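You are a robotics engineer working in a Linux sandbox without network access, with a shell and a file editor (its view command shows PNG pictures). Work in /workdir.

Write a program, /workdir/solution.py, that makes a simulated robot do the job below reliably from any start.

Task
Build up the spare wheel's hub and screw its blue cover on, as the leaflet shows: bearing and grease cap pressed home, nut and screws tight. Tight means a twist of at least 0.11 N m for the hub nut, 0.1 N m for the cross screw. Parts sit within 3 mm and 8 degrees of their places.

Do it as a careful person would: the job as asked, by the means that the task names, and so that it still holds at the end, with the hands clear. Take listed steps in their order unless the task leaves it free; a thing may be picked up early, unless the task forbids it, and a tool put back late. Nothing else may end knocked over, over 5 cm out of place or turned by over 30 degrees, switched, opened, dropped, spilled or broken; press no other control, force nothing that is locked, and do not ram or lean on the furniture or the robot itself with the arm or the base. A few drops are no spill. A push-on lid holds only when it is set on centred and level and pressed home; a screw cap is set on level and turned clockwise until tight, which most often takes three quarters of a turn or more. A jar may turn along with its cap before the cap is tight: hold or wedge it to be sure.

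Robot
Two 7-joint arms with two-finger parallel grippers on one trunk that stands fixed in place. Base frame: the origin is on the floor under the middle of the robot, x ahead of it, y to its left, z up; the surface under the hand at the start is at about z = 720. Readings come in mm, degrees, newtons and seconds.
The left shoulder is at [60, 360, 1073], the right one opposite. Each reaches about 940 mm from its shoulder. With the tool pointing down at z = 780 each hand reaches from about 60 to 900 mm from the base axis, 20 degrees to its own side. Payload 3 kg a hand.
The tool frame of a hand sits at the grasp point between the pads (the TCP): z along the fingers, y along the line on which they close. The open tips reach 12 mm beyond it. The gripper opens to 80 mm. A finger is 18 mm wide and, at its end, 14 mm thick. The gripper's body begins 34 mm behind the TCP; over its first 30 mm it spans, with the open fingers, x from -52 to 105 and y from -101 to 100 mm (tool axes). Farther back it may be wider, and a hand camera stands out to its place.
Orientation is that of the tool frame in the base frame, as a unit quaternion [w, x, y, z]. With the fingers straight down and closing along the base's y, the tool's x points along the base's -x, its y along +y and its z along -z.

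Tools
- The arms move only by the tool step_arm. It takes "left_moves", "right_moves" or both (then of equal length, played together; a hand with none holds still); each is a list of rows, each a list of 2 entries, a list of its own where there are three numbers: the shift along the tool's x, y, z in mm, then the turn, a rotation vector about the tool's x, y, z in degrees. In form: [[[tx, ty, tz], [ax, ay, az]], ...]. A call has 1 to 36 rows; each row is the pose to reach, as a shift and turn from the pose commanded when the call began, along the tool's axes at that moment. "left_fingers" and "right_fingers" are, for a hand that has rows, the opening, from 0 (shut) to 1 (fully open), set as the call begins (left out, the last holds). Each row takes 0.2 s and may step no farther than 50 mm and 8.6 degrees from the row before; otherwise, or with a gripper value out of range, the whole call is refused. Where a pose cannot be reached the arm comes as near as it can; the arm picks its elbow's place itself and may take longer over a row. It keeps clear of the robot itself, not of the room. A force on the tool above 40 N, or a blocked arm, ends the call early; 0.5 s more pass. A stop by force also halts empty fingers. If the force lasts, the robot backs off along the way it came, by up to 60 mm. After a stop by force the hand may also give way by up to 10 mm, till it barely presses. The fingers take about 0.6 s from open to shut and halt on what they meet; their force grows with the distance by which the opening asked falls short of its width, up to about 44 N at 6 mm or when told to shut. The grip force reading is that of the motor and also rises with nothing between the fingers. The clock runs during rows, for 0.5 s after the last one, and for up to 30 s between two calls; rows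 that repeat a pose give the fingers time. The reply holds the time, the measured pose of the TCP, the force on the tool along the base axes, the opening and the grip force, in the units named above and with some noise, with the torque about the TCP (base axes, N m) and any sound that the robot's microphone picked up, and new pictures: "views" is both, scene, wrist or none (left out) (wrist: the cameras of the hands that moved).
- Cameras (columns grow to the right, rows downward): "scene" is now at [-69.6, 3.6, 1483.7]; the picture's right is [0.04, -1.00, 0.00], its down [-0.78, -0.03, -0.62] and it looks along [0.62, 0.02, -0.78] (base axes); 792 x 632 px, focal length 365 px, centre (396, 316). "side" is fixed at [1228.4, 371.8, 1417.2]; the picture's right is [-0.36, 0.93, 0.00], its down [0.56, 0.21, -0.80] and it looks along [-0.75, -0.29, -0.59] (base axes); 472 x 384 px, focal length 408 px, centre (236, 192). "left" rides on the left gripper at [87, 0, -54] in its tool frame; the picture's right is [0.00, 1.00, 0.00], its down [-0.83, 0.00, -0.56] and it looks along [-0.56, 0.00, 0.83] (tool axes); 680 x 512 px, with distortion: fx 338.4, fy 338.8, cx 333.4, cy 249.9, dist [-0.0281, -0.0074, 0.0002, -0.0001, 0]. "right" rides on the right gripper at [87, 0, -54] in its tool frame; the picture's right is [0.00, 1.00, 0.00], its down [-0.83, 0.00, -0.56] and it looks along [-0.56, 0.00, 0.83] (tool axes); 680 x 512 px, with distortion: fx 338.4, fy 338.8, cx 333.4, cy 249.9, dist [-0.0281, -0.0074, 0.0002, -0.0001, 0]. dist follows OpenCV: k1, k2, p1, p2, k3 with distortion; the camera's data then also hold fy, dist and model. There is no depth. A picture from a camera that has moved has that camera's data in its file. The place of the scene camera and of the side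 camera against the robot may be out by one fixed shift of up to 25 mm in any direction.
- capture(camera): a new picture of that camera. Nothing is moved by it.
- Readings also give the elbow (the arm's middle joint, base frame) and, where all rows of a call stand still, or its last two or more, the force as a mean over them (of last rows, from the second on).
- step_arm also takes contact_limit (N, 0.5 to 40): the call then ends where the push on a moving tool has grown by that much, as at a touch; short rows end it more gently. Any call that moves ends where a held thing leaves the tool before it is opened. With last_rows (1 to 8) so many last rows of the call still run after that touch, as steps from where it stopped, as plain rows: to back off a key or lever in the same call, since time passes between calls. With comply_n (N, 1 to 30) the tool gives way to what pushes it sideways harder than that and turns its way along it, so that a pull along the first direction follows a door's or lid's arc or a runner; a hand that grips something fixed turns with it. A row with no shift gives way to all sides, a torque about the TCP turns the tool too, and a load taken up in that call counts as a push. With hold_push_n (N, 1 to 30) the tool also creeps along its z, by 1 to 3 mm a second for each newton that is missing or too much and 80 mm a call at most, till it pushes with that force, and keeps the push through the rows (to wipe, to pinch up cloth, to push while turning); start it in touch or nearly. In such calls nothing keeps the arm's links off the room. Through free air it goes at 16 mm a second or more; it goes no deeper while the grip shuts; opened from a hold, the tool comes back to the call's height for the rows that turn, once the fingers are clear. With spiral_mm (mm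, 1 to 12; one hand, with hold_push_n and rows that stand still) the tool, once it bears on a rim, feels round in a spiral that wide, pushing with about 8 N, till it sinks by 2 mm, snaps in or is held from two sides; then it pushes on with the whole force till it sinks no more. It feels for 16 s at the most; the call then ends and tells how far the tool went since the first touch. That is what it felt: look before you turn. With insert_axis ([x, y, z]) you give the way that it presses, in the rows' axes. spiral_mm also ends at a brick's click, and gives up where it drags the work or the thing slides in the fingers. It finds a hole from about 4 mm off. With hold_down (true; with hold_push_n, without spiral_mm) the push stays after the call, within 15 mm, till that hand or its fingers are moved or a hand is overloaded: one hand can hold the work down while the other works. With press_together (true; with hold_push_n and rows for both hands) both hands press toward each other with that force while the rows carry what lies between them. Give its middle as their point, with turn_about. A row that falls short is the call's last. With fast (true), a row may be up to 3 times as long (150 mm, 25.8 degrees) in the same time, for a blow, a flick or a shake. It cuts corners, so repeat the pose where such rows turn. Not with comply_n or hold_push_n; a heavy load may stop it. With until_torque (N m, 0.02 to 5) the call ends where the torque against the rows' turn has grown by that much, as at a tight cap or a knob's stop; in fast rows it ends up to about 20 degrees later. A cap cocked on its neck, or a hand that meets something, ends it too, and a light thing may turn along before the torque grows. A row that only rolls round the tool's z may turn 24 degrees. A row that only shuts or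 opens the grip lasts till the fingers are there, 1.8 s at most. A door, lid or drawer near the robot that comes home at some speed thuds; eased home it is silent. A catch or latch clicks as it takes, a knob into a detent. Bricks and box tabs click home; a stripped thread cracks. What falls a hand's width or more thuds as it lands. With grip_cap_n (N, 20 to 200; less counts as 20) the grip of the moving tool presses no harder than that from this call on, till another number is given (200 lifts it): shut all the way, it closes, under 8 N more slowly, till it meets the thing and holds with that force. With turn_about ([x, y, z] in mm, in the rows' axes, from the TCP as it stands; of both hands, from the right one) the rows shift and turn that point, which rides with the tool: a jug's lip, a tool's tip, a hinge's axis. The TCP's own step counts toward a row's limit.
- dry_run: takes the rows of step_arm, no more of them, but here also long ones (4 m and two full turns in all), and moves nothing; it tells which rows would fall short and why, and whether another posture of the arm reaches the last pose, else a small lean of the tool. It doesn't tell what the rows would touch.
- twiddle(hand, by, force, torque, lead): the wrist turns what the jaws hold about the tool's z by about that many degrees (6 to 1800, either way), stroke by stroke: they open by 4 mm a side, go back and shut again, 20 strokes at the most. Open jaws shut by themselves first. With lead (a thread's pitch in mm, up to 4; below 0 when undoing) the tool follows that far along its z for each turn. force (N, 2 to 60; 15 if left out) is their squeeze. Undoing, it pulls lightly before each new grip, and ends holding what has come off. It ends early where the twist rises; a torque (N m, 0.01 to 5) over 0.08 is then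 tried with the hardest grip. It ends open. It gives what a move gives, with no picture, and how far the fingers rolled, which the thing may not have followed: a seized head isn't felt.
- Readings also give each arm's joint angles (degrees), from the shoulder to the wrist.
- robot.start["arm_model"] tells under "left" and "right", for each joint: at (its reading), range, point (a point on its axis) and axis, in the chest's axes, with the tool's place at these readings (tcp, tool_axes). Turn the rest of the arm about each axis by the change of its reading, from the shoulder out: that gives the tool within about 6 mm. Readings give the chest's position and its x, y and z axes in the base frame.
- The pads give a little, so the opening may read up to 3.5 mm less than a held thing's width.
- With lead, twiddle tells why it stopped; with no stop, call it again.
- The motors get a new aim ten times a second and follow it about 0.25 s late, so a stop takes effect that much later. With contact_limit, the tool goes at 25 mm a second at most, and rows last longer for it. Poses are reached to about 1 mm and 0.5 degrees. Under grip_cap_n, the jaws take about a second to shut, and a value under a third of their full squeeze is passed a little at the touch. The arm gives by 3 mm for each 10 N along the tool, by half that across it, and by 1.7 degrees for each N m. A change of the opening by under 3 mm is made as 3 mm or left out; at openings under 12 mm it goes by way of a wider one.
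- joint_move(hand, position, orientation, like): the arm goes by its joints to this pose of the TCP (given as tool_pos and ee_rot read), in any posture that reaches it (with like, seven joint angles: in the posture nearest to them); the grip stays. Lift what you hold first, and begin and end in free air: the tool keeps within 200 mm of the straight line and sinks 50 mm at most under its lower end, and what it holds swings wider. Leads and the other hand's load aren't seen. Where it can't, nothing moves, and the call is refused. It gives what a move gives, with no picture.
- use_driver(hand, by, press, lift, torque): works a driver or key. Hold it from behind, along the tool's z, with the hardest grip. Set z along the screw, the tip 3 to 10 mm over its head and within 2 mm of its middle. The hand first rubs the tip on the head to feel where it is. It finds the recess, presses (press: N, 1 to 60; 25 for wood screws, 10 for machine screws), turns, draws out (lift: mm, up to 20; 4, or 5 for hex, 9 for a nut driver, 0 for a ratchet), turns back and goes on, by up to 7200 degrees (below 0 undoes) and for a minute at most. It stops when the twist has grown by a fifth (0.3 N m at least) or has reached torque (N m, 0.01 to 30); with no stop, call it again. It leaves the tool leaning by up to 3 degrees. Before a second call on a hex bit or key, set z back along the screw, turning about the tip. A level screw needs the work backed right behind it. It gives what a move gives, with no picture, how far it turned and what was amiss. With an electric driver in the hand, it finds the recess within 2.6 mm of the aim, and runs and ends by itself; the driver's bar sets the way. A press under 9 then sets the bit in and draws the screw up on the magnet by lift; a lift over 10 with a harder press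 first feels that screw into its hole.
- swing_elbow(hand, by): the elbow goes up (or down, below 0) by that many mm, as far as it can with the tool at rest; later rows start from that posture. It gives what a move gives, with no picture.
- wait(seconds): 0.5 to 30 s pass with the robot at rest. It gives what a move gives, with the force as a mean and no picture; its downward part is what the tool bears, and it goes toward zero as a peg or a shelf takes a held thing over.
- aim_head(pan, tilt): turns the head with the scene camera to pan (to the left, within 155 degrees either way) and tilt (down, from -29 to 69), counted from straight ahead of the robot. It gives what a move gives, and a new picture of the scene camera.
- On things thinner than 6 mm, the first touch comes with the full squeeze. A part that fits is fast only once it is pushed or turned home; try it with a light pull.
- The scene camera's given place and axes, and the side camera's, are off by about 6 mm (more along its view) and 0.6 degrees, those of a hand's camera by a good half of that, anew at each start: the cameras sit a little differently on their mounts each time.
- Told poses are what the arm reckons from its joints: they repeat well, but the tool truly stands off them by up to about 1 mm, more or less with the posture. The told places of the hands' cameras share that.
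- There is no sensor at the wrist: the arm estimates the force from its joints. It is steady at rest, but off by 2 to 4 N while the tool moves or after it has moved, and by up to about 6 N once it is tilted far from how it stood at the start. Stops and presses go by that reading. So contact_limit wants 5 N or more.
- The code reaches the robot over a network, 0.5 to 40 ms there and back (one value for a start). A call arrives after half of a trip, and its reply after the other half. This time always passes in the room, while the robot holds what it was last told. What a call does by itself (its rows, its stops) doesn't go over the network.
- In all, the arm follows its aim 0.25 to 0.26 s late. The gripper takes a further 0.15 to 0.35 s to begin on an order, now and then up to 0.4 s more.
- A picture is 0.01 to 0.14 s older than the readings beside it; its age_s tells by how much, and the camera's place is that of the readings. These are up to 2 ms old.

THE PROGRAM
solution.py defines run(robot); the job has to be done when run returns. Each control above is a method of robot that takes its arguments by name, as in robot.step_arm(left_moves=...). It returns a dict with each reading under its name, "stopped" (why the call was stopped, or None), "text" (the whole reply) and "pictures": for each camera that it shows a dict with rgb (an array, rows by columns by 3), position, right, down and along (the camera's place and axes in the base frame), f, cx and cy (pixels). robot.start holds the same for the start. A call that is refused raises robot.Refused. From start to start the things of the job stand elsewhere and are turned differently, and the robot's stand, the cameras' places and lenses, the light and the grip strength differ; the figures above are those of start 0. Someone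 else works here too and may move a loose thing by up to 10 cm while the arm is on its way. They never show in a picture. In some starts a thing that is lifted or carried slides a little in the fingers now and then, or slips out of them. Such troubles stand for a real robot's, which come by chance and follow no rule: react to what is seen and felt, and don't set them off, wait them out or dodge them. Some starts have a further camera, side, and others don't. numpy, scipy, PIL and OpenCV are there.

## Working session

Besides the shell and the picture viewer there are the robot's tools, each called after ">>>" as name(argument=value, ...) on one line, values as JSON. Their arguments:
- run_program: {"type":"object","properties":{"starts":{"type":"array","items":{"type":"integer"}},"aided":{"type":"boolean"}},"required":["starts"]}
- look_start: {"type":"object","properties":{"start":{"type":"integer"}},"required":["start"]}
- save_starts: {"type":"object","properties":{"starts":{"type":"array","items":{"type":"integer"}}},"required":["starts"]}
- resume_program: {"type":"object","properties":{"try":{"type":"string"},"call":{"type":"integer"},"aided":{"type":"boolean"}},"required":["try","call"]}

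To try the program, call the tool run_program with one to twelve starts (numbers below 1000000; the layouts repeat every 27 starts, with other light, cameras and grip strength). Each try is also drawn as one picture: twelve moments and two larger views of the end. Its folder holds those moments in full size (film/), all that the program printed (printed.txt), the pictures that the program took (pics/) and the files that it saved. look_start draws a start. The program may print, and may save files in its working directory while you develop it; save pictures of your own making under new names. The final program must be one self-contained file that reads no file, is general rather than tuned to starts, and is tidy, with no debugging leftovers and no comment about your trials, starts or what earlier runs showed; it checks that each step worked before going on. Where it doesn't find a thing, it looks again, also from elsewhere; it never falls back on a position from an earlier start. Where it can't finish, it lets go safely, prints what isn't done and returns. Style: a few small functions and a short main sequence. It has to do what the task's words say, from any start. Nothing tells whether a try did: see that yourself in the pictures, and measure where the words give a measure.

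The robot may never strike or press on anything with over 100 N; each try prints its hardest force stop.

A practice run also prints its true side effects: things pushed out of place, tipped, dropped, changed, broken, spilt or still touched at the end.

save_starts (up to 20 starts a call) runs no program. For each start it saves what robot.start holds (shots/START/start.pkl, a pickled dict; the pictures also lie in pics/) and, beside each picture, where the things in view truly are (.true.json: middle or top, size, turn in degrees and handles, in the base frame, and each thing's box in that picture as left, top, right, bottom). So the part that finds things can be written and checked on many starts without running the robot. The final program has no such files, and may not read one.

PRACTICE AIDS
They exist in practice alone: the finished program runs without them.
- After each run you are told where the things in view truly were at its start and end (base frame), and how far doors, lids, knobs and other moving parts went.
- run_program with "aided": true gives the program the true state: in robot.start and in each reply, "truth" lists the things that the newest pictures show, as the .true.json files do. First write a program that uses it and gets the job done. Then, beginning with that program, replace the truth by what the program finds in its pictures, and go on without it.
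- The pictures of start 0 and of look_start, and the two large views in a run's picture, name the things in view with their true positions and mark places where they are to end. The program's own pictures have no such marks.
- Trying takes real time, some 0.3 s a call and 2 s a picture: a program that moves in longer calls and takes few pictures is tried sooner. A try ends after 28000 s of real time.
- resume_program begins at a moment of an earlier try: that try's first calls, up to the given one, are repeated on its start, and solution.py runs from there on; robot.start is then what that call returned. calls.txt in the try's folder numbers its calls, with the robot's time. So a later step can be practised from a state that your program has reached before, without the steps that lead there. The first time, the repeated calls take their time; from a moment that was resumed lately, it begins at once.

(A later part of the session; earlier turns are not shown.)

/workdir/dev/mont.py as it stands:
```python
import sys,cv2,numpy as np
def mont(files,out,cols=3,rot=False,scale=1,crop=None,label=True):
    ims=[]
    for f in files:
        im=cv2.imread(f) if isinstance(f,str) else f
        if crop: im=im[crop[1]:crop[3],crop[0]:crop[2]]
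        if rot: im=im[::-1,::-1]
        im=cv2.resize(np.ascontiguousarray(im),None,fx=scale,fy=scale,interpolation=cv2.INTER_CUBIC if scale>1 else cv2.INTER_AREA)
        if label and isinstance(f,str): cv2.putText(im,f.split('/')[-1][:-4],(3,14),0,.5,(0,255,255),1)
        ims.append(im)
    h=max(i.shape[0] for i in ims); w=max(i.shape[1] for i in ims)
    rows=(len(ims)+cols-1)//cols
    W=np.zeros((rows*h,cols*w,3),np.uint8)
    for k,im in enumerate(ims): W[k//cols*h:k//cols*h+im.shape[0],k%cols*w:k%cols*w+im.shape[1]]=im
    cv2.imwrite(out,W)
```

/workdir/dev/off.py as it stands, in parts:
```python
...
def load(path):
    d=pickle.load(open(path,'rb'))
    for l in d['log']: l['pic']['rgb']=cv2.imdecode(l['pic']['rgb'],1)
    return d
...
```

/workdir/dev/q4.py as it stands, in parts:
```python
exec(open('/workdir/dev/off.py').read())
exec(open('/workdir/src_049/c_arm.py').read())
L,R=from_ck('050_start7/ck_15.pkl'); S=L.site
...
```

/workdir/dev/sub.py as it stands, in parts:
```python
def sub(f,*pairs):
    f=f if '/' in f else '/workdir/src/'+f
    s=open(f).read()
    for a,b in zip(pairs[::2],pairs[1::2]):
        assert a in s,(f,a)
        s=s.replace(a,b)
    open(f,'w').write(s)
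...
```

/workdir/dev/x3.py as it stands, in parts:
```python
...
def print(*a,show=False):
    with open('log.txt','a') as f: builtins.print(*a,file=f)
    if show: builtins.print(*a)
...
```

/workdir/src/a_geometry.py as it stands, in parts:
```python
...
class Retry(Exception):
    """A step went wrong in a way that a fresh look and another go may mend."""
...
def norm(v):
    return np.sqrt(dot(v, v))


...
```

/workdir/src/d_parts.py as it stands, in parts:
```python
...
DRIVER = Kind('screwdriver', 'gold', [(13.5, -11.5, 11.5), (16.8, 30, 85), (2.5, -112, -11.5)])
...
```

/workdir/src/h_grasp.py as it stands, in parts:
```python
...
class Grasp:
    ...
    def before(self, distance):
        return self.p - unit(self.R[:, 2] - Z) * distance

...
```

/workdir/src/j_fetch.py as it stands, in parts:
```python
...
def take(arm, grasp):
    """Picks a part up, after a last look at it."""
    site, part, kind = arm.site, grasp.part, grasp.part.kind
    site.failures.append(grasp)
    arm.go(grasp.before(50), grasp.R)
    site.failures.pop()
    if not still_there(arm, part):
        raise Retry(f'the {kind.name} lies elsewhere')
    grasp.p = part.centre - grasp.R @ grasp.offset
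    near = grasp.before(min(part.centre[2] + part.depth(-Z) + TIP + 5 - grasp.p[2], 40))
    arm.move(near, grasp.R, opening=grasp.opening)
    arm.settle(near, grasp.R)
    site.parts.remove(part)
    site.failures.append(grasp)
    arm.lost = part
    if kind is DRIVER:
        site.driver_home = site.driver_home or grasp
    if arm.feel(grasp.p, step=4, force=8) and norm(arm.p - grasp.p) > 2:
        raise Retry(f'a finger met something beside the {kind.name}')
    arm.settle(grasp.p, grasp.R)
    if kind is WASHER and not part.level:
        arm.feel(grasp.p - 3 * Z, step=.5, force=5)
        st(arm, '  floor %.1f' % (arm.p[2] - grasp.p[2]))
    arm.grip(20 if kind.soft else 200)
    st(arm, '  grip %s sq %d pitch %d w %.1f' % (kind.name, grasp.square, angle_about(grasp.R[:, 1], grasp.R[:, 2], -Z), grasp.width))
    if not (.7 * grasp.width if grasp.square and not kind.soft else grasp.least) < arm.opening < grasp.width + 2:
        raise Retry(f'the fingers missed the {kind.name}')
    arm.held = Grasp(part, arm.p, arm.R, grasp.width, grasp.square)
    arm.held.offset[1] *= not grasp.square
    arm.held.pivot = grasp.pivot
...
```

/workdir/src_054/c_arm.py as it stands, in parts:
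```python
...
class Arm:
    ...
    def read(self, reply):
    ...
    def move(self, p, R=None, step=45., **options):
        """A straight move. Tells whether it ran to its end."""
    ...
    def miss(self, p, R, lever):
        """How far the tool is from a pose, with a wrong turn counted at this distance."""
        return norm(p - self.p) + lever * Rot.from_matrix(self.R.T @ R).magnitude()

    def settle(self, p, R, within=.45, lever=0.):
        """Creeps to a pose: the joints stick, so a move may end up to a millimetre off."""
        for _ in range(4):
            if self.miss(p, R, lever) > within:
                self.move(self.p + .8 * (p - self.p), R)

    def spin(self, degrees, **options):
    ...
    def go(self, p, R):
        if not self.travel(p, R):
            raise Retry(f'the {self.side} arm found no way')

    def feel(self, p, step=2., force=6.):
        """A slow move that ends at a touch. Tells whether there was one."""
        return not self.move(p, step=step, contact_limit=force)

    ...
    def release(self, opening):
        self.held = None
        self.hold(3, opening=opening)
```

```bash
cd /workdir; cat src/l_cover.py src/m_screws.py src/n_driver.py
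```

```text
# ---------------------------------------------------------------- the cover

COVER_RADIUS = 131.9
KNOB = 29.7                           # the top of its knob above its flange
SLOT_EDGES = ((35.5, 16.1), (44.3, 15.5), (55.6, 14.3), (64.3, 13.1))


def cover_axes(x):
    """x, single or in rows: the middle of the flange's top, its lean about x and y, and the way the slots point."""
    return Rot.from_rotvec(x[..., 3:5] @ [X, Y], degrees=True).as_matrix() @ turn(Z, x[..., 5])


def cover_rim(x, view=None):
    axis = cover_axes(x)[:, 2]
    return circle(x[:3] - 1.65 * axis, COVER_RADIUS, 90, axis)


def cover_marks(x, view=None):
    """The holes, slots and knob."""
    holes = [circle(np.r_[post, -1.2], 3.4, 12) for post in POSTS]
    slots = [segment(np.r_[far, -15, z], np.r_[far, 15, z], 8) for far, z in SLOT_EDGES]
    points, tangents = joined(holes + slots + [circle((KNOB - 1.2) * Z, 21.2, 24)])
    return x[:3] + points @ cover_axes(x).T, tangents @ cover_axes(x).T


def rough_cover(views, centre):
    """The pose near a place that has blue within the rim and none beyond it, by a random search that narrows in."""
    poses = np.r_[centre, 0, 0, 0] + RANDOM.normal(0, (70, 70, 20, 12, 12, 0), (1000, 6))
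    for width in (60, 40, 25, 16, 10, 7, 5, 3, 2):
        grows, scores = np.array([-1, -.6, -.2, .2, .6, 1]), 0
        rings = np.concatenate([circle(-1.65 * Z, COVER_RADIUS + width * grow, 24)[0] for grow in grows])
        points = poses[:, None, :3] + rings @ cover_axes(poses).swapaxes(1, 2)
        for view in views:
            blue = view.lookup('blue', lambda: ramp(view.log[..., 2] - view.log[..., 0], .1, .6), view.project(points))
            scores -= ((blue - .5) * view.shows(points)) @ np.sign(grows).repeat(24)
        best = poses[np.argsort(-scores)[:15]]
        poses = best.repeat(30, 0) + RANDOM.normal(0, (.3, .3, .2, .12, .12, 0), (450, 6)) * width
    return best[0]


def measure_cover(views, centre):
    """The cover's pose, and the share of its marks that the pictures bear out."""
    x = fit([view.blueness() for view in views], cover_rim, rough_cover(views, centre), (9, 9, 9, 5, 5, 1), (8, 5, 3))[0]
    level = norm(x[3:5]) < 2
    x[3:5] *= not level
    x[5] = max(np.arange(-180, 180.), key=lambda yaw: sum(
        best_shift(view, cover_marks(np.r_[x[:5], yaw]), np.zeros((1, 3)), 1.5)[1] for view in views))
    return fit(views, cover_marks, x, (2, 2, 2, *[.001 if level else .1] * 2, 2), (4, 3, 2, 2))


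def find_cover(arm):
    """Looks at the cover from three sides, near where it was last. Returns the middle of its flange and its axes."""
    site = arm.site
    for attempt in range(4):
        views, yaws = [], (0, 70, 140) if site.local(site.cover)[1] > -150 else (0, 60, -30)
        for distance, yaw, pitch in zip((290, 200, 200), yaws, (-30, -15, -10)):
            choices = [facing(yaw + 20 * attempt + change, tip) for tip in (pitch, 0) for change in (0, 25, -25)]
            view = arm.look_at(site.cover, distance + 30 * attempt, choices)
            if view and not views:
                x = rough_cover([view], site.cover)
                site.cover = np.r_[x[:2], np.clip(x[2], COVER_REST, FLANGE)]
            views += [view] if view else []
        if len(views) > 1:
            x, share = measure_cover(views, site.cover)
            print('  cover', x, share)
            if share > .38:
                return x[:3], cover_axes(x)
    raise GiveUp('the cover was not found')


def carry_cover(arm, centre, axes):
    """Takes the cover by its knob and lowers it onto the bushes."""
    site, up, change = arm.site, axes[:, 2], arm.site.axes @ axes.T
    start, end = centre + (KNOB + 2) * up, site.at(0, 0, FLANGE + KNOB + 2)
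    R = min((frame(facing(yaw)[:, 0], -up) for yaw in range(-60, 121, 15)), key=lambda R: arm.effort(start, R)
            + arm.effort(end, change @ R) + max(10 - room(site, start, R, 70, [])[0], 0))
    arm.go(start + 35 * up, R)
    arm.move(start + 16 * up, opening=70)
    arm.settle(start + 16 * up, R)
    if arm.feel(start, step=4, force=8) and norm(arm.p - start) > 2:
        raise Retry('a finger met the cover')
    arm.settle(start, R, .3)
    arm.grip()
    if not 40 < arm.opening < 49:
        raise Retry('the fingers missed the knob')
    end, R = end + change @ R[:, 0] * ((arm.p - start) @ R[:, 0]), change @ arm.R
    arm.held = Grasp(Part(COVER, centre, up), arm.p, arm.R, 50)
    height = end[2] + 5 if norm(end - start) < 10 else max(end[2] + 25, start[2] + 15)
    arm.move(np.r_[start[:2], height], frame(arm.R[:, 0], -Z), step=15)
    arm.move(np.r_[end[:2], height], R, step=25)
    arm.move(end + 3 * Z, R, step=10)
    arm.settle(end + 3 * Z, R, .5, lever=100)
    arm.feel(arm.p - 10 * Z, step=1.5, force=8)
    print('  cover down', arm.p - end, Rot.from_matrix(arm.R @ R.T).as_rotvec(degrees=True))
    let_go(arm)
    site.cover = site.at(0, 0, FLANGE)


def fit_cover(arm):
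    """Puts the cover on, and shifts it till its holes stand over the posts."""
    site, other = arm.site, arm.other.site
    park(arm.other)
    for allowed in (1.4, 1.4, 1.6, 1.9, 2.2, 2.6):
        centre, axes = find_cover(arm)
        misses = np.array([centre + axes @ [*post, 0] - site.at(*post, FLANGE) for post in POSTS])
        if norm(misses[:, :2]).max() < allowed and misses[:, 2].max() < 3:
            site.fitted, other.fitted = ([Part(COVER, seen.at(0, 0, FLANGE))] for seen in (site, other))
            other.wheel_before = None
            return park(arm)
        carry_cover(arm, centre, axes)
    raise GiveUp('the cover does not line up with the posts')


def park(arm):
    arm.go(arm.site.at(-40, 345 if arm.side == 'left' else -480, 1080), facing())


# ---------------------------------------------------------------- the screws

def find_round(view, place, radius):
    """The middle of a hole or a screw's head, which are not blue, near a place on the cover, and how well it fits."""
    def rim(x, view=None):
        return circle(x, radius, 24)
    place = place + best_shift(view.blueness(), rim(place), grid(*[np.arange(-7, 7, .5)] * 2, (0,)), 1)[0]
    return fit([view.blueness()], rim, place, (1, 1, .01), (2, 2))


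def insert_screw(arm, post):
    """Puts a screw through the cover, and draws the hole over the post with it."""
    site = arm.site
    seat = site.at(*post, FLANGE - 1.5)
    p, R = fetch(arm, SCREW, seat)
    arm.go(p + 36 * Z, R)
    hole, share = find_round(arm.look(), seat, 3.4)
    off = (hole - seat) * [1, 1, 0] * (share > .35)
    print('  hole', off, share)
    hover(arm, (p + .8 * off, R), 16)
    if norm(off) > 1.4 and arm.feel(arm.p - 7 * Z, step=1) and arm.p[2] < p[2] + 12:
        st(arm, '  drift %.1f' % (arm.p[2] - p[2]))
        arm.settle(np.r_[p[:2], arm.p[2] + .5], R)
    sink(arm, p[2], 4, 1.5)
    st(arm, 'screw in %.1f' % (arm.p[2] - p[2]))
    let_go(arm)
    site.unfitted[SCREW] -= 1
    site.turned[post] = 0


def run_down(arm, post):
    """Turns a screw with the fingers till its head bears. They come down on it square to the dome."""
    site = arm.site
    if post not in site.turned:
        insert_screw(arm, post)
    place, outward = site.at(*post, FLANGE + TIP + 2.5), angle_about(Z, X, np.r_[post, 0])
    R = min((facing(outward), facing(outward + 180)), key=lambda R: arm.effort(place, R))
    arm.go(place + 35 * Z, R)
    arm.move(place + 12 * Z, R, opening=21)
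    arm.settle(place + 12 * Z, R)
    arm.feel(place, step=3, force=8)
    arm.grip()
    while 7 < arm.opening < 12:
        site.turned[post] += arm.spin(300)
        st(arm, 'stroke %d' % site.turned[post])
        if site.turned[post] > 2000:
            arm.release(14)
            return arm.move(place + 40 * Z)
        take_anew(arm, place - min(site.turned[post] / 1000, 1) * Z, 14, 200)
    del site.turned[post]
    site.unfitted[SCREW] += 1
    arm.lost = Part(SCREW, place)
    raise Retry('the screw has not stayed in its hole')


# ---------------------------------------------------------------- the screwdriver

HANDLE = 33.5


def tip_of(arm):
    return arm.held.offset + BLADE_TIP * arm.held.axis


def set_tip(arm, tip):
    arm.held.axis = unit(arm.held.pivot - tip)
    arm.held.offset = tip - BLADE_TIP * arm.held.axis


def driver_grasps(arm, part, alongs, pitches, yaws=(0,)):
    """Free grasps across the screwdriver as it lies, this far from its collar; the best first."""
    site, options = arm.site, []
    others = [other for other in site.parts + site.fittings if other is not part]
    for (along, pitch, roll), yaw in product(grid(alongs, pitches, (0, 8, 15, -8, -15)), yaws):
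        R = turn(Z, yaw) @ frame(-part.axis, -Z) @ turn(X, roll) @ turn(Y, -pitch)
        middle, width = part.centre + along * part.axis, HANDLE if along >= 0 else 5.
        low = site.floor_distance(toes(middle[None], R[None], np.array([width]))).min()
        depth = max((1.2 - low) / -R[2, 2], 3)
        grasp = Grasp(part, middle - depth * R[:, 2], R, width, along >= 0)
        grasp.pivot = depth * Z
        clear = np.min([room(site, grasp.before(back), R, grasp.opening, others) for back in (0, 20, 50)])
        if clear > 2.4 and depth < 8.5:
            tried = sum(norm(grasp.p - failed.p) + 20 * norm((R - failed.R).ravel()) < 3 for failed in site.failures)
            effort = arm.effort(grasp.p, R) + arm.effort(grasp.before(50), R) + 5 * tried
            options.append((effort + depth / 2 + abs(pitch) / 20 + abs(along - alongs[0]) / 10, grasp))
    return [grasp for cost, grasp in sorted(options, key=lambda option: option[0]) if np.isfinite(cost)]


def carry_driver_home(arm, part):
    """Moves the screwdriver from where it has fallen to where it lay, by any grasp."""
    home = arm.site.driver_home
    for grasp in driver_grasps(arm, part, (45, 60, 75, 0, -30, -60), (0, 20, -20, 35, -35), (0, 180)) if home else ():
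        R = frame(Z, home.part.axis) @ frame(Z, part.axis).T @ grasp.R
        p = home.part.centre + Z - R @ grasp.offset
        if room(arm.site, p, R, grasp.opening, [])[0] > 2.4 and np.isfinite(arm.effort(p, R)):
            grasp.pivot = None
            take(arm, grasp)
            lower(arm, (p, R), 8, 20)
            let_go(arm)
            return look_for(arm, {DRIVER: 1}, home.part.centre)
    raise GiveUp('the screwdriver is out of reach')


def swivel_poses(arm, foot, R, first, last):
    """Tool poses that end with the axes R and keep the blade's tip on a foot, while the blade leans from a first to a
    last angle about R's y. The screwdriver then swivels between the pads. The first pose is a little way off."""
    pivot, blade, poses = arm.held.pivot, tip_of(arm) - arm.held.pivot, []
    for share, gap in zip(np.r_[0, np.linspace(0, 1, 12)], np.r_[25, np.zeros(12)]):
        axes = R @ turn(Y, (first - angle_about(Y, Z, blade)) * max(1 - 1.4 * share, 0))
        way = R @ turn(Y, first + share * (last - first)) @ Z
        poses.append((foot - (norm(blade) + gap) * way - axes @ pivot, axes))
    return poses


def swivel(arm, foot, poses):
    """Tells whether the swivel ran to its end."""
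    arm.go(*poses[0])
    arm.move(*poses[1], step=5, contact_limit=15)
    done = arm.follow(poses[2:], contact_limit=20)
    st(arm, 'swivel')
    pivot = arm.held.pivot
    set_tip(arm, pivot + unit((foot - arm.p) @ arm.R - pivot) * norm(tip_of(arm) - pivot))
    return done


def point_down(arm):
    """Swivels the screwdriver till it points along the fingers, by leaning its blade lightly on the tyre's side."""
    site, options = arm.site, []
    for heading in np.arange(45., 100, 7.5):
        foot = site.at(0, 0, DISC - 4) + (TYRE + 2.5) * tilted(90, heading)
        poses = swivel_poses(arm, foot, facing(heading), 62, 0)
        clear = min(room(site, p, R, arm.opening, [])[0] for p, R in poses)
        effort = arm.effort(*poses[0]) + np.median([arm.effort(*pose) for pose in poses[4::4]])
        options.append((effort + (max(35 - clear, 0) / 10) ** 2, heading, foot, poses))
    print('  point down', min(options)[:2])
    _, heading, foot, poses = min(options)
    done = swivel(arm, foot, poses)
    arm.move(arm.p + 25 * tilted(80, heading), step=10)
    if not done:
        raise Retry('the screwdriver did not swivel')


def take_driver(arm):
    """Brings the screwdriver into the hand, pointing along the fingers, unless it is there."""
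    if not arm.held:
        part = parts_of(arm, DRIVER)[0]
        grasp = next(iter(driver_grasps(arm, part, (60, 56), (0, 10, 20))), None)
        if not grasp:
            carry_driver_home(arm, part)
            raise Retry('the screwdriver lay badly')
        take(arm, grasp)
        arm.move(arm.p + 30 * Z, step=15)
    if arm.held.axis[2] > -.9:
        point_down(arm)
        measure_tip(arm)
    if abs(tip_of(arm)[0]) > 12:
        lay_driver_down(arm)
        raise Retry('the screwdriver sat askew in the hand')


def lay_driver_down(arm):
    """Puts the held screwdriver where it lay: tip first, and then it swivels down flat."""
    home = arm.site.driver_home
    foot = home.p + home.R @ (home.pivot - norm(tip_of(arm) - arm.held.pivot) * home.axis)
    foot[2], last = BOARD + 2, angle_about(Y, Z, -home.axis)
    swivel(arm, foot, swivel_poses(arm, foot, home.R, last - 57, last - 1.8))
    let_go(arm)
    look_for(arm, {DRIVER: 1}, home.part.centre)


def lay_driver_back(arm):
    """Sees to it that the screwdriver lies where it did."""
    def at_home():
        part = None if arm.held else parts_of(arm, DRIVER)[0]
        return part and norm(part.centre - home.part.centre) < 25 and angle(part.axis, home.part.axis) < 15
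    home = arm.site.driver_home
    if home and not at_home():
        take_driver(arm)
        lay_driver_down(arm)
        if not at_home():
            raise Retry('the screwdriver has rolled away')
    arm.site.driver_home = None


def see_tip(arm, view, reach):
    """Finds the blade's tip in a picture, by the four sides of its black end. Tells whether they were clear."""
    pivot, blade = arm.held.pivot, tip_of(arm) - arm.held.pivot
    swings, sideways, _ = grid(np.arange(-reach, reach, .2), np.arange(-4, 4, .2), (0,)).T
    tips = pivot + turn(Y, np.degrees(swings / norm(blade))) @ blade + sideways[:, None] * Y
    sides = ((grid((-2.5, -1.7, -.9), (-3,), (0,)), -Y), (grid((-2.5, -1.7, -.9), (3,), (0,)), Y),
             (grid((0,), (-2, -1.2, 1.2, 2), (0,)), X), (grid((-2.7,), (-1, 0, 1), (0,)), -X))

    def light(points):
        return sample(view.log.mean(2), view.project(arm.p + (tips[:, None] + points) @ arm.R.T)).mean(1)
    steps = np.array([light(side + .7 * out) - light(side - .7 * out) for side, out in sides])
    best = (np.sign(steps) * np.sqrt(np.abs(steps))).sum(0).argmax()
    print('  tip', tips[best], '%.2f' % steps[:, best].min())
    if steps[:, best].min() > .04:
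        set_tip(arm, tips[best])
        return True
    return False


def measure_tip(arm):
    """Finds the held driver's length by touching the board, and its tip in a picture."""
    place, R = free_places(arm.site)[0] * [1, 1, 0] + BOARD * Z, facing(angle_about(Z, Y, arm.R[:, 1]))
    arm.go(place + 30 * Z - R @ tip_of(arm), R)
    view = arm.look()
    if not see_tip(arm, view, 12):
        see_tip(arm, view, 50)
    tip = tip_of(arm)
    arm.move(place + 12 * Z - R @ tip, R, step=10)
    if abs(tip[0]) < 12 and arm.feel(place - 14 * Z - R @ tip, step=1):
        st(arm, 'tip touch')
        set_tip(arm, np.r_[tip[:2], arm.p[2] - BOARD + .3])
    arm.move(arm.p + 12 * Z)
    see_tip(arm, arm.look(), 12)
    pose_of(arm)


def aim_driver(arm, post):
    """Measures a screw's head and the driver's tip, and brings the tip over the head. Returns the head."""
    head, R = arm.site.at(*post, FLANGE + 4), facing(40)
    arm.go(head + 15 * Z + 18 * unit(arm.site.at(0, 0, head[2]) - head) - R @ tip_of(arm), R)
    view = arm.look()
    head = find_round(view, head - 2.5 * Z, 5.)[0] + 2.5 * Z
    print('  head', arm.site.local(head))
    see_tip(arm, view, 7)
    arm.move(head + 7 * Z - R @ tip_of(arm), R)
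    arm.settle(head + 7 * Z - R @ tip_of(arm), R, .4, lever=tip_of(arm)[2])
    return head


def draw_out(arm):
    """Lifts the driver out of a screw's head, turning it back while the twist wedges it there."""
    top = arm.p[2] + 18
    for _ in range(8):
        if abs(arm.moment[2]) < .25 and not arm.feel(arm.p + (top - arm.p[2]) * Z, force=10):
            return
        arm.rows([[np.zeros(3), -2 * Z]] * 2, turn_about=tip_of(arm).tolist())
        st(arm, '  back')
    raise GiveUp('the screwdriver is stuck in a screw')


def tighten(arm, post):
    """Drives a screw till the twist rises with the tip in its head."""
    for attempt in range(6):
        take_driver(arm)
        head = aim_driver(arm, post)
        arm.read(arm.robot.use_driver(hand=arm.side, by=2400, press=12, lift=4, torque=.35))
        reach = arm.p + arm.R @ tip_of(arm) - head
        st(arm, 'driven %s' % reach)
        tight = 'twist has grown' in str(arm.stopped) and reach[2] < 0 and norm(reach[:2]) < 5
        draw_out(arm)
        print('  ', seen(arm, SCREW))
        if tight:
            return
        if attempt % 2:
            measure_tip(arm)
    raise GiveUp('a screw does not get tight')
```

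```bash
cd /workdir; cat src/o_rake.py; cat dev/inject.py; cat dev/off.py; cat dev/tr.sh dev/lg.sh dev/inj.sh; cat dev/q14.py
```

```text
# ---------------------------------------------------------------- parts that the fingers cannot reach

LANE = WALL - 7.5                             # where the blade's tip runs in the gap between the board and the wall


def blade_points(tips, way):
    return tips[..., None, :] - np.r_[1.5:30:2, 30:100:5][:, None] * way[..., None, :]


def blade_clearance(site, parts, tips, way):
    """For rows of tip places and directions: how far the blade is from these parts and from all that is fixed."""
    blade = blade_points(tips, way)
    near = [site.distance(blade), site.floor_distance(blade)[..., 2:]] + [part.distance(blade) for part in parts]
    return np.min([distances.min(-1) for distances in near], axis=0) - 2.5


def gap_stroke(site, x):
    """Tip places and tool axes that sweep the gap from behind x, and on past the board's end."""
    blade = blade_points(site.at(x, LANE, TABLE + 1.5), site.axes @ tilted(132, 90))
    back = next(back for back in range(0, 900, 3) if all(
        part.distance(blade - back * site.axes[:, 0]).min() > 6.5 for part in site.parts))
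    stations = [(x - back, LANE, 90), (max(x - back, 150), LANE, 90), (BOARD_END + 10, LANE, 70),
                (BOARD_END + 18, LANE - 6, 65), (BOARD_END + 45, LANE - 12, 55)]
    return [(site.at(x, y, TABLE + 1.5), frame(Z, site.axes @ tilted(132, heading))) for x, y, heading in stations]


def openness(site, places, parts):
    """How much room a part has at these places; on the table the board counts as in its way."""
    near = [site.distance(places), box_distance(site.local(places), (-300, -500, 0), (BOARD_END, BOARD_SIDE, BOARD))]
    near[1] = np.where(places[:, 2] > BOARD, 99, 1.3 * near[1])
    return -np.log(sum(np.exp(-distances / 15) for distances in near + [part.distance(places) + 15 for part in parts]))


def poke_stroke(arm, part):
    """Tip places and tool axes that push a part a little way toward open ground; None if it cannot be done."""
    site = arm.site
    others = [other for other in site.parts + site.fittings if other is not part]
    heading, yaw, pitch = grid(np.arange(0, 360, 10), np.arange(-150, 61, 30), (0, -15, -28, -40)).T
    push, R = tilted(90 + 0 * heading, heading), facing(yaw, pitch)
    way = R @ unit(tip_of(arm))
    middle = part.centre + way * ((site.ground(part.centre) + 1.5 - part.centre[2]) / way[:, 2])[:, None]
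    behind = np.array([part.depth(direction) for direction in push]) + 5.5 - pitch / 15
    first, last = middle - push * behind[:, None], middle + push * 22
    clear = [blade_clearance(site, others + [part], first + up * Z, way) for up in (0, 10, 25)]
    clear += [blade_clearance(site, others, tips, way) for tips in (middle, last)]
    gain = openness(site, part.centre + 25 * push, others) - np.abs(pitch) / 150 - np.abs(yaw + 70) / 600
    for i in sorted(np.flatnonzero(np.min(clear, axis=0) > .8), key=lambda i: -gain[i])[:150]:
        if in_reach(arm, (first[i], last[i]), R[i]):
            return [(first[i], R[i]), (last[i], R[i])]


def hook_stroke(arm, part):
    """Tip places and tool axes that pull a ring by its bore from the edge of the gap onto the board."""
    first = part.centre * [1, 1, 0] + (BOARD + 1.5) * Z
    tips = first, first - 40 * arm.site.axes[:, 1]
    for R in (frame(tilted(90, heading), tilted(lean, 90)) for lean in (165, 155) for heading in (-90, -120, -60, 180, 0)):
        if in_reach(arm, tips, R):
            return [(tip, R) for tip in tips]


def in_reach(arm, tips, R):
    hands = [tip - R @ tip_of(arm) for tip in (*tips, tips[0] + 45 * Z)]
    return all(min(room(arm.site, p, R, arm.opening, [])) > 8 and np.isfinite(arm.effort(p, R)) for p in hands)


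def freeing_stroke(arm, part):
    x, y, _ = arm.site.local(part.centre)
    if x > BOARD_END + 4 or y < BOARD_SIDE - 4:
        return poke_stroke(arm, part)
    return hook_stroke(arm, part) if part.kind.bore > 5 and part.centre[2] > BOARD - 4 else gap_stroke(arm.site, x)


def stroke(arm, stations):
    """Sets the blade in at the first station and moves it through the others, till something resists."""
    (p, R), *rest = [(tip - R @ tip_of(arm), R) for tip, R in stations]
    arm.go(p + 45 * Z, R)
    arm.move(p + 15 * Z, R, step=15)
    arm.settle(p + 15 * Z, R, .5, lever=180)
    free = not arm.feel(p, force=7)
    for p, R in rest:
        free = free and arm.move(p, R, step=5, contact_limit=8)
        watch(arm)
    end = arm.p + arm.R @ tip_of(arm)
    arm.move(arm.p - 3 * unit(stations[1][0] - stations[0][0]) + 45 * Z, step=15)
    return end


def rake(arm, stations):
    """Makes a stroke and looks for the parts that it has moved."""
    site = arm.site
    take_driver(arm)
    end = stroke(arm, stations)
    if not see_tip(arm, arm.look(), 4):
        measure_tip(arm)
    tips = np.concatenate([np.linspace(a, b, 60) for (a, _), (b, _) in zip(stations, stations[1:])])
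    site.parts = [part for part in site.parts if part.distance(tips).min() > 14]
    look_for(arm, {**site.missing(), DRIVER: 0}, end)


def rake_out(arm, kind):
    """Pushes the parts that no grasp reaches into the open with the screwdriver's blade."""
    site, swept = arm.site, False
    kinds = [kind] if site.unfitted[CAP] else [BUSH, SCREW]
    take_driver(arm)
    for _ in range(20):
        stuck = sorted((part for part in stuck_parts(arm) if part.kind in kinds), key=lambda part: -part.centre[0])
        stations = next(filter(None, (freeing_stroke(arm, part) for part in stuck)), None)
        print('RAKE', [(part.kind.name, site.local(part.centre).round(), round(part.tilt)) for part in stuck])
        if not stations and not swept and any(site.missing()[kind] for kind in kinds):
            stations, swept = gap_stroke(site, -115), True
        if not stations:
            break
        rake(arm, stations)
    lay_driver_back(arm)

QUOTA={BEARING:1,SPACER:1,SEAL:1,WASHER:1,NUT:1,CAP:1,BUSH:3,SCREW:3,DRIVER:2,COVER:2}
def drop(arm,way):
    kind=arm.held.part.kind; QUOTA[kind]-=1; held=arm.held; arm.held=None
    arm.move(arm.p+way,step=30,opening=min(arm.opening+12,80)); arm.lost=held.carried(arm.p,arm.R); arm.hold(5)
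    print('INJECT',kind.name,arm.site.local(arm.lost.centre).round()); raise Retry('a part slipped out')
_take=take; _move=Arm.move; DICE=[None]
def dice(arm):
    if DICE[0] is None: DICE[0]=np.random.default_rng(int(arm.site.origin.sum()*1000)%100000)
    return DICE[0]
def take(arm,grasp):
    _take(arm,grasp); kind=grasp.part.kind; S=arm.site; D=dice(arm)
    if QUOTA[kind]>0 and (grasp.part.tilt<5 or kind is DRIVER) and S.ground(grasp.part.centre)<=BOARD:
        for _ in range(10):
            if kind is DRIVER: p=arm.p+[D.uniform(0,70),D.uniform(0,30),D.uniform(20,60)]; R=turn(Z,D.uniform(0,40))@arm.R; way=20*X
            else: p=S.at(0,0,D.uniform(875,900))+D.uniform(70,200)*tilted(90,D.uniform(30,150)); R=facing(D.uniform(-90,30)); way=unit((S.at(0,0,p[2])-p))*60
            if arm.travel(p,R): drop(arm,way)
def move(self,p,R=None,step=45.,**k):
    k['step']=step
    if self.held and self.held.part.kind is COVER and QUOTA[COVER]>0 and norm((p-self.p)[:2])>100:
        _move(self,self.p+(p-self.p)*dice(self).uniform(0,.45),**k); drop(self,unit(p-self.p)*30)
    return _move(self,p,R,**k)
Arm.move=move
_wc=wheel_changes
def wheel_changes(site,views,size):
    f=_wc(site,views,size); T=[t for l in LOG[-3:] for t in l['truth'] or [] if t['name'] in KINDS and t['name']!='blue cover' and t['centre'][2]>775]
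    print('  changes',[site.local(p).round().tolist() for p in f],'truth',sorted({(t['name'].split()[-1],*site.local(np.array(t['centre'])).round().astype(int).tolist(),t['tilt']) for t in T if 20<norm(site.local(np.array(t['centre']))[:2]) and min(norm(site.local(np.array(t['centre']))[:2]-np.array(POSTS)))>3})); return f
import pickle,time,glob,sys
for f in sorted(glob.glob('/workdir/src/[a-y]*.py')): exec(compile(open(f).read(),f,'exec'))
np.set_printoptions(suppress=True,precision=1,linewidth=200)
class Fake:
    def __init__(s,k): s.start=pickle.load(open(f'/workdir/shots/{k}/start.pkl','rb'))
def arms(k,c):
    r=Fake(k); L=Arm(r,'left'); R=Arm(r,'right'); S=L.site=R.site=Site(np.r_[c[:2],DISC]); return L,R,S

def load(path):
    d=pickle.load(open(path,'rb'))
    for l in d['log']: l['pic']['rgb']=cv2.imdecode(l['pic']['rgb'],1)
    return d
def views(d,tag,side='left',mount=None): return [View(l['pic'],l['mount'] if mount is None else mount,l['opening']) for l in d['log'] if l['tag']==tag and l['side']==side]
def truths(d):
    out=[]
    for l in d['log']:
        for t in l['truth'] or []:
            if not any(o['name']==t['name'] and norm(np.subtract(o['centre'],t['centre']))<6 for o in out): out.append(t)
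    return out
def draw(v,P,s=2,col=(0,255,0),im=None):
    if im is None: im=cv2.resize(v.picture['rgb'][:,:,::-1],None,fx=s,fy=s,interpolation=cv2.INTER_CUBIC)
    for p in (P if np.iscomplexobj(P) else v.project(P)).ravel(): cv2.circle(im,(int(round((p.real+.5)*s-.5)),int(round((p.imag+.5)*s-.5))),0 if s<4 else 1,col,-1)
    return im
sys.path.insert(0,'/workdir/dev')
from mont import mont
_x=open('/workdir/dev/x3.py').read(); exec(_x[_x.index('def rich'):_x.index('def checkpoint')]); exec(_x[_x.index('KINDS='):_x.index('def chatty')])
def from_ck(path):
    d=pickle.load(open('/workdir/runs/'+path,'rb')); r=Fake(int(path.split('start')[1].split('/')[0])%27); r.start.update(d['model']); A=[Arm(r,'left'),Arm(r,'right')]
    for a,s in zip(A,d['arms']): a.mount,a.site,a.held=s['mount'],rich(s['site']),rich(s['held'])
    return A
#!/bin/bash
# tr.sh run starts... : troubles only
r=$1; shift
for k in "$@"; do echo "== $k"; grep -E "trying again|GIVEUP|^DONE|ALL DONE" runs/${r}_start$k/log.txt | sed -E 's/: trying again//; s/^DONE (.*) t ([0-9]+).*/[\1 \2]/; s/(press|put|seat|tighten|measure|fit) (the )?//; s/ (on|in) ([0-9]+)\]/ \2]/' | uniq -c | sed -E 's/^ +1 //; s/^ +//' | tr '\n' ';' | sed -E 's/(\[[^]]*\];)+(\[[^]]*\];)/\2/g'; echo; done
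#!/bin/bash
# lg.sh run width starts... : the logs without the routine lines
r=$1; w=$2; shift; shift
for k in "$@"; do echo "== $k"; grep -v -E "^CHECK|leaflet|survey|DONE wheel" runs/${r}_start$k/log.txt | sed -E 's/ F \[[^]]*\] M \[[^]]*\]//; s/ +/ /g' | cut -c1-$w | uniq -c | sed -E 's/^ +1 //; s/^ +//'; done
#!/bin/bash
# inj.sh run starts : what followed each drop
r=$1; shift
for k in "$@"; do echo "== $k"; grep -E "INJECT|changes|look_for|trying|GIVEUP|^DONE|ALL DONE|RAKE|set down|survey|cover \[" runs/${r}_start$k/log.txt | grep -v "slipped out" | sed -E 's/: trying again//; s/^DONE (.*) t ([0-9]+).*/[\1 \2]\n/; s/^  survey.*/survey/; s/  look_for \[[^]]*\] \[[^]]*\]/ L/; s/\.0//g; s/  set down .* (True|False).*/ put-\1/; s/array//g; s/ err \[[^]]*\]//g; s/ +/ /g' | tr -d "'" | awk '{if($0=="")print ""; else printf "%s;",substr($0,1,130)}' | cut -c1-${W:-700}; done
exec(open('/workdir/dev/off.py').read())
rows=[]; CASES=[]
for k,name,near in ((7,'spacer',(-30,97)),(5,'spacer',(-21,26)),(13,'ball bearing',(-22,94)),(5,'axle washer',(-65,120))):
    d=pickle.load(open(f'runs/059_start{k}/data.pkl','rb')); L,R=from_ck(f'059_start{k}/ck_1.pkl'); S=L.site
    hits=[(l,t) for l in d['log'] for t in l['truth'] or [] if t['name']==name and norm(S.local(np.array(t['centre']))[:2]-near)<4][:5]
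    row=[]
    for l,t in hits:
        l['pic']['rgb']=cv2.imdecode(l['pic']['rgb'],1); v=View(l['pic'],l['mount'],l['opening']); px=v.project(np.array(t['centre'])); x,y=int(px.real),int(px.imag)
        im=cv2.copyMakeBorder(v.picture['rgb'][:,:,::-1],60,60,60,60,0)[y:y+120,x:x+120]; row.append(cv2.resize(im,(200,200),interpolation=cv2.INTER_CUBIC))
    rows.append(np.hstack(row+[np.zeros((200,200,3),np.uint8)]*(5-len(row))))
cv2.imwrite('/tmp/a.png',np.vstack(rows))
```

```bash
cd /workdir; cp -r src src_059; cat > /tmp/ed.py <<'E'
exec(open('/workdir/dev/sub.py').read())
sub('c_arm.py','''            if self.miss(p, R, lever) > within:
                self.move(self.p + .8 * (p - self.p), R)
''','''            if self.miss(p, R, lever) > within and not self.move(self.p + .8 * (p - self.p), R):
                raise Retry(f'the {self.side} hand met something')
''')
sub('j_fetch.py','''    site.failures.append(grasp)
    arm.go(grasp.before(50), grasp.R)
''','''    site.failures.append(grasp)
    arm.release(grasp.opening)
    arm.go(grasp.before(50), grasp.R)
''','''    arm.move(near, grasp.R, opening=grasp.opening)
    arm.settle(near, grasp.R)
    site.parts.remove(part)
    site.failures.append(grasp)
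    arm.lost = part
    if kind is DRIVER:
        site.driver_home = site.driver_home or grasp
    if arm.feel(grasp.p, step=4, force=8) and norm(arm.p - grasp.p) > 2:
        raise Retry(f'a finger met something beside the {kind.name}')
    arm.settle(grasp.p, grasp.R)
''','''    site.parts.remove(part)
    site.failures.append(grasp)
    arm.lost = part
    if kind is DRIVER:
        site.driver_home = site.driver_home or grasp
    for goal in (near, grasp.p):
        if arm.feel(goal, step=4, force=8) and norm(arm.p - goal) > 2:
            raise Retry(f'a finger met something beside the {kind.name}')
        arm.settle(goal, grasp.R)
''')
E
python /tmp/ed.py; ls runs | tail -50 | tr '\n' ' '; echo; for f in runs/0{4[5-9],5[0-5]}_start*/log.txt; do n=$(grep -c "slipped out" $f); [ $n -gt 0 ] && { echo "== $f $n"; grep -A1 "slipped out" $f | grep -v -E "slipped out|^--" | cut -c1-130; }; done 2>/dev/null | head -70; df -h /workdir | tail -1
```

```text
049_start17 049_start20 049_start23 049_start24 049_start4 049_start6 049_start8 049_start9 050_start0 050_start1 050_start16 050_start19 050_start20 050_start3 050_start4 050_start6 050_start7 051_start0 052_start0 052_start1 052_start16 052_start19 052_start20 052_start3 052_start4 052_start6 052_start7 053_start0 053_start1 053_start16 053_start19 053_start20 053_start3 053_start4 053_start6 053_start7 054_start20 054_start7 055_start7 056_start11 056_start13 056_start5 056_start7 057_start13 057_start7 058_start7 059_start11 059_start13 059_start5 059_start7 
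== runs/049_start0/log.txt 2
  again grease cap t 93.9 1.15->0.81 tilt 12->0 err [4.18 2.43 5.55] [-0.41  1.07  0.5 ] 0
  again grease cap t 128.8 0.98->0.98 tilt 0->0 err [ 0.39 -1.49  0.5 ] [ 0.86 -0.53  0.5 ] 0
== runs/050_start1/log.txt 1
  look_for ['bush'] [ 54. 439. 737.] ['bush(-116,474|90|0.80) err [-58.1   5.6   3. ]/0']
== runs/050_start19/log.txt 1
  look_for ['bush'] [-49. 363. 737.] ['bush(32,236|0|0.97) err [-1.2  0.8  0. ]/180']
== runs/050_start3/log.txt 1
  look_for ['seal'] [ 14. 433. 736.] ['seal(59,329|0|0.91) err [-1.2  1.5  0.5]/0']
== runs/050_start6/log.txt 1
  look_for ['bush'] [ 91. 340. 740.] ['bush(95,334|0|1.69) err [0.3 0.3 0. ]/180']
== runs/052_start0/log.txt 1
  look_for ['spacer'] [ 57. 275. 841.] ['spacer(64,269|0|1.82) err [-0.1  0.7  0. ]/0']
== runs/052_start1/log.txt 2
  look_for ['cap'] [-41. 368. 796.] ['cap(-40,367|0|1.13) err [-0.9 -0.4  0.5]/0']
  look_for ['screwdriver'] [-75. 248. 913.] ['screwdriver(-198,272|86|1.33) err [ -7.  -12.1  -2.7]/0']
== runs/052_start19/log.txt 3
  look_for ['bearing'] [138. 343. 782.] ['bearing(138,342|0|1.79) err [-1.  -0.9  0. ]/0']
  look_for ['cap'] [ 80. 330. 796.] ['cap(80,329|0|1.35) err [-1.  -0.1  0.5]/0']
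  look_for ['screwdriver'] [  2.  52. 890.] ['screwdriver(46,109|86|1.03) err [-9.5  5.  -3.7]/1']
== runs/052_start3/log.txt 1
  POSTURE [ 19.  28.   5. 116.  39.  43.  58.] [ -15.  -17.    8.    7.   38.   23. -126.] stopped (left hand):
== runs/052_start6/log.txt 2
  look_for ['screwdriver'] [-89. 313. 790.] ['screwdriver(-108,312|86|1.46) err [  2.  -13.9  -0.7]/79']
  look_for ['screwdriver'] [175. 394. 816.] ['screwdriver(315,357|87|1.21) err [-10.9  -9.2   0.3]/101']
== runs/053_start0/log.txt 2
  look_for ['screw'] [ 80. 290. 857.] ['screw(181,383|80|1.05) err [38.9 83.3  0.6]/80']
  look_for ['screwdriver'] [-89. 315. 796.] ['screwdriver(-101,308|86|1.61) err [  2.8 -13.4  -2.7]/0']
== runs/053_start1/log.txt 3
  look_for ['nut'] [ 40. 260. 892.] ['nut(42,259|0|1.48) err [ 0.4 -0.3  0. ]/0']
  look_for ['bush'] [-58. -68. 861.] ['bush(-164,-97|48|1.00) err [-109.8  -28.7   51.3]/0']
  look_for ['screwdriver'] [122. 243. 956.] []
== runs/053_start19/log.txt 3
  look_for ['screw'] [ 62. 100. 950.] ['screw(74,72|179|1.05) err [ 0.3 -0.8 12. ]/0']
  look_for ['screwdriver'] [-95. 312. 788.] ['screwdriver(-111,307|86|1.43) err [  2.4 -13.9  -0.7]/79']
  look_for ['screwdriver'] [ 145.   -9. 1035.] []
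== runs/053_start3/log.txt 2
  look_for ['screwdriver'] [178. 271. 931.] ['screwdriver(272,378|87|1.16) err [ 9.6 11.8 -6.7]/22']
  look_for ['screwdriver'] [-95. 317. 744.] []
== runs/053_start6/log.txt 2
  look_for ['bush'] [ 81. 330. 773.] ['bush(82,326|0|1.68) err [0.2 1.  0. ]/0']
  look_for ['screwdriver'] [213. 257. 968.] ['screwdriver(243,182|86|1.44) err [ -1.1 -16.5  -2.7]/132']
/dev/vda        252G  5.8G   76G   8% /
```

```bash
cd /workdir; ls runs/059_start5 | head -30 | tr '\n' ' '; cat > /tmp/q.py <<'E'
exec(open('/workdir/dev/off.py').read())
import os
for r in ('053_start1','053_start19','053_start3','059_start5','059_start11','057_start7','057_start13'):
    if not os.path.exists(f'runs/{r}/data.pkl'): continue
    d=pickle.load(open(f'runs/{r}/data.pkl','rb')); o=d['left'][0]; last=None; out=[]
    for l in d['log']:
        for t in l['truth'] or []:
            if 'driver' in t['name']:
                c=np.array(t['centre'])-o
                if norm(np.array(t['centre'])-l['p'])>70 and (last is None or norm(c-last)>8): out.append((l['n'],c.round().astype(int).tolist(),t['tilt'],t['yaw'])); last=c
    print(r,len(d['log']),out[:9])
E
python /tmp/q.py; grep -n -B3 -A3 "slipped" runs/059_start5/log.txt | grep -v INJECT | tail -40 | cut -c1-170
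```

```text
calls.txt ck_1.pkl ck_2.pkl ck_3.pkl ck_4.pkl data.pkl film film.png log.txt pics printed.txt solution.py 053_start1 115 [(8, [-100, 325, 747], 0, 90.0), (51, [78, 332, 845], 88, 132.0), (53, [219, 405, 791], 75, 67.0), (55, [236, 400, 790], 74, 52.0), (56, [286, 376, 842], 80, 90.0), (57, [213, 400, 841], 80, 41.0), (58, [157, 401, 790], 80, 86.0), (59, [219, 404, 790], 80, 67.0), (61, [237, 400, 790], 80, 51.0)]
053_start19 171 [(5, [-100, 325, 747], 0, 90.0), (82, [-114, 321, 745], 79, 92.0), (85, [247, -18, 739], 43, -99.0)]
053_start3 227 [(6, [-99, 324, 747], 0, 90.0), (21, [57, 333, 846], 87, 130.0), (22, [5, 398, 833], 93, 98.0), (23, [75, 362, 853], 79, 130.0), (24, [5, 334, 853], 79, 80.0), (27, [-100, 325, 747], 0, 89.0), (54, [78, 333, 846], 87, 116.0), (55, [263, 367, 739], 22, -130.0), (60, [-91, 330, 747], 65, 86.0)]
059_start5 230 [(6, [-100, 325, 747], 0, 90.0), (92, [-44, 347, 742], 137, 101.0), (94, [-73, 355, 742], 136, 132.0), (99, [-97, 325, 742], 137, 86.0), (100, [61, 276, 866], 87, 162.0), (112, [-99, 326, 744], 101, 86.0), (113, [61, 275, 864], 87, -178.0), (114, [59, 275, 846], 87, -179.0), (118, [-98, 321, 744], 101, 87.0)]
059_start11 58 [(11, [-100, 325, 747], 0, 90.0), (29, [-115, 331, 747], 0, 87.0), (34, [-41, 337, 747], 0, 96.0)]
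057_start7 47 [(6, [-101, 325, 747], 0, 90.0), (45, [45, 218, 740], 157, 178.0)]
057_start13 50 [(6, [-99, 325, 747], 0, 90.0), (32, [-97, 347, 747], 0, 111.0), (34, [28, 341, 745], 94, 153.0), (37, [69, 364, 868], 87, -176.0), (38, [68, 364, 846], 87, -176.0), (42, [-92, 328, 744], 101, 87.0), (43, [71, 367, 864], 87, -165.0), (44, [70, 366, 846], 87, -166.0), (46, [15, 79, 882], 87, 74.0)]
--
91-  again t 577.3 True washer(124,280|0|1.85) err [0.2 0.4 0. ]/0 1.86 0.00 [ 0.6 -0.1]
92-  grip washer sq 1 pitch 0 w 24.0 t 583.6 [662.3 445.5 750.5] F [-1.8 -0.3  0.7] M [ 0.06 -0.06  0.04] op 22.6 | 
94:a part slipped out: trying again
95-  changes [[-64.0, 120.0, 812.0]] truth [('washer', -65, 120, 825, 0)]
96-  look_for ['washer'] [-64. 120. 812.] ['washer(-32,233|64|0.73) err [ 33.3 113.3 -81.8]/0']
97-  look_for ['washer'] [-32. 233. 743.] ['washer(101,201|79|1.17) err [166.6  81.3 -81. ]/0']
--
100-  again t 638.0 True screwdriver(-99,311|86|1.59) err [  0.5 -13.2  -2.7]/0 0.91 0.00 [0.5 0.1]
101-  grip screwdriver sq 1 pitch 0 w 33.5 t 648.4 [437.4 420.4 750.7] F [-0.6 -0.5  0.4] M [ 0.06  0.16 -0.01] op 33.0 | 
103:a part slipped out: trying again
104-  look_for ['screwdriver'] [-82. 329. 844.] ['screwdriver(-44,334|86|1.24) err [ -0.2 -12.8   2.3]/137']
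105-  again t 684.2 True screwdriver(-44,334|86|1.24) err [  0.1 -12.8   2.3]/137 0.91 0.00 [ 0.8 -0. ]
106-  grip screwdriver sq 1 pitch 0 w 33.5 t 693.0 [503.5 455.7 749.8] F [-0.8  0.5 -0.5] M [0.04 0.08 0.09] op 32.9 | 
108:a part slipped out: trying again
109-  look_for ['screwdriver'] [-47. 345. 827.] ['screwdriver(-66,344|86|1.54) err [  7.3 -11.1   2.3]/136']
110-  again t 731.7 True screwdriver(-65,344|86|1.54) err [  7.5 -11.    2.3]/136 1.41 0.00 [0.5 0.2]
111-  grip screwdriver sq 0 pitch 0 w 5.0 t 741.4 [450.8 530.6 745.5] F [-1.3  1.   0.6] M [ 0.05 -0.06  0.03] op 5.0 | 
--
212-swivel t 1487.0 [671.8 339.3 953.2] F [1.1 2.2 1.5] M [ 0.41 -0.31 -0.09] op 29.0 | 
213-  POSTURE [ -8.  10.   0. 127.  -0.  43.  44.] [  2.  -6.  -2.  -3.  -0.  10. -21.] stopped (left hand):
214-STOP call 813 stopped (left hand): the held thing left the tool; the commanded pose is now the left [598.9, 432.3, 1005.5] [-0.1, 0.9, -1.0] [-5.7, 3.5, -1.8, 124.2, 
215:a part slipped out: trying again
216-  look_for ['screwdriver'] [ 60. 268. 942.] ['screwdriver(159,283|86|0.73) err [ 3.2  0.2 -7.7]/34']
217-  look_for ['screwdriver'] [160. 283. 744.] ['screwdriver(169,282|87|1.24) err [13.  -0.4 -7.7]/34']
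218-  again t 1524.4 False screwdriver(159,283|86|0.73) err [ 3.2  0.2 -7.7]/34 0.84 0.00 [9.4 0.2]
--
249-swivel t 1760.3 [671.4 338.7 946.3] F [ 0.1  1.9 -1.7] M [ 0.45 -0.26  0.14] op 31.4 | 
250-  POSTURE [ 55.  -1. -62. 129.  -1.  52.  -6.] [-9.  2.  9. -2.  2.  1.  2.] stopped (left hand):
251-STOP call 930 stopped (left hand): the held thing left the tool; the commanded pose is now the left [586.2, 423.1, 1013.9] [-1.1, 0.8, 0.9] [45.6, 1.2, -52.5, 126.6, 
252:a part slipped out: trying again
253-  look_for ['screwdriver'] [ 48. 258. 955.] []
254-  changes [[-63.0, 120.0, 812.0], [-53.0, 191.0, 829.0], [-88.0, 174.0, 829.0]] truth [('washer', -65, 119, 825, 0)]
255-  look_for ['screwdriver'] [-63. 120. 812.] []
--
335-  POSTURE [ 55.  -1. -62. 129.  -1.  52.  -6.] [-10.   0.  10.   0.   0.  -0.   0.] None
336-  POSTURE [ -8.  10.   0. 127.  -0.  43.  44.] [ 45.  -7. -44.   1.   0.   6. -36.] stopped (left hand):
337-STOP call 1239 stopped (left hand): the held thing left the tool; the commanded pose is now the left [586.5, 430.5, 995.7] [0.2, 0.0, 0.5] [36.2, 2.8, -43.6, 128.0, 0
338:a part slipped out: trying again
339-GIVEUP put the washer on it went wrong too often
```

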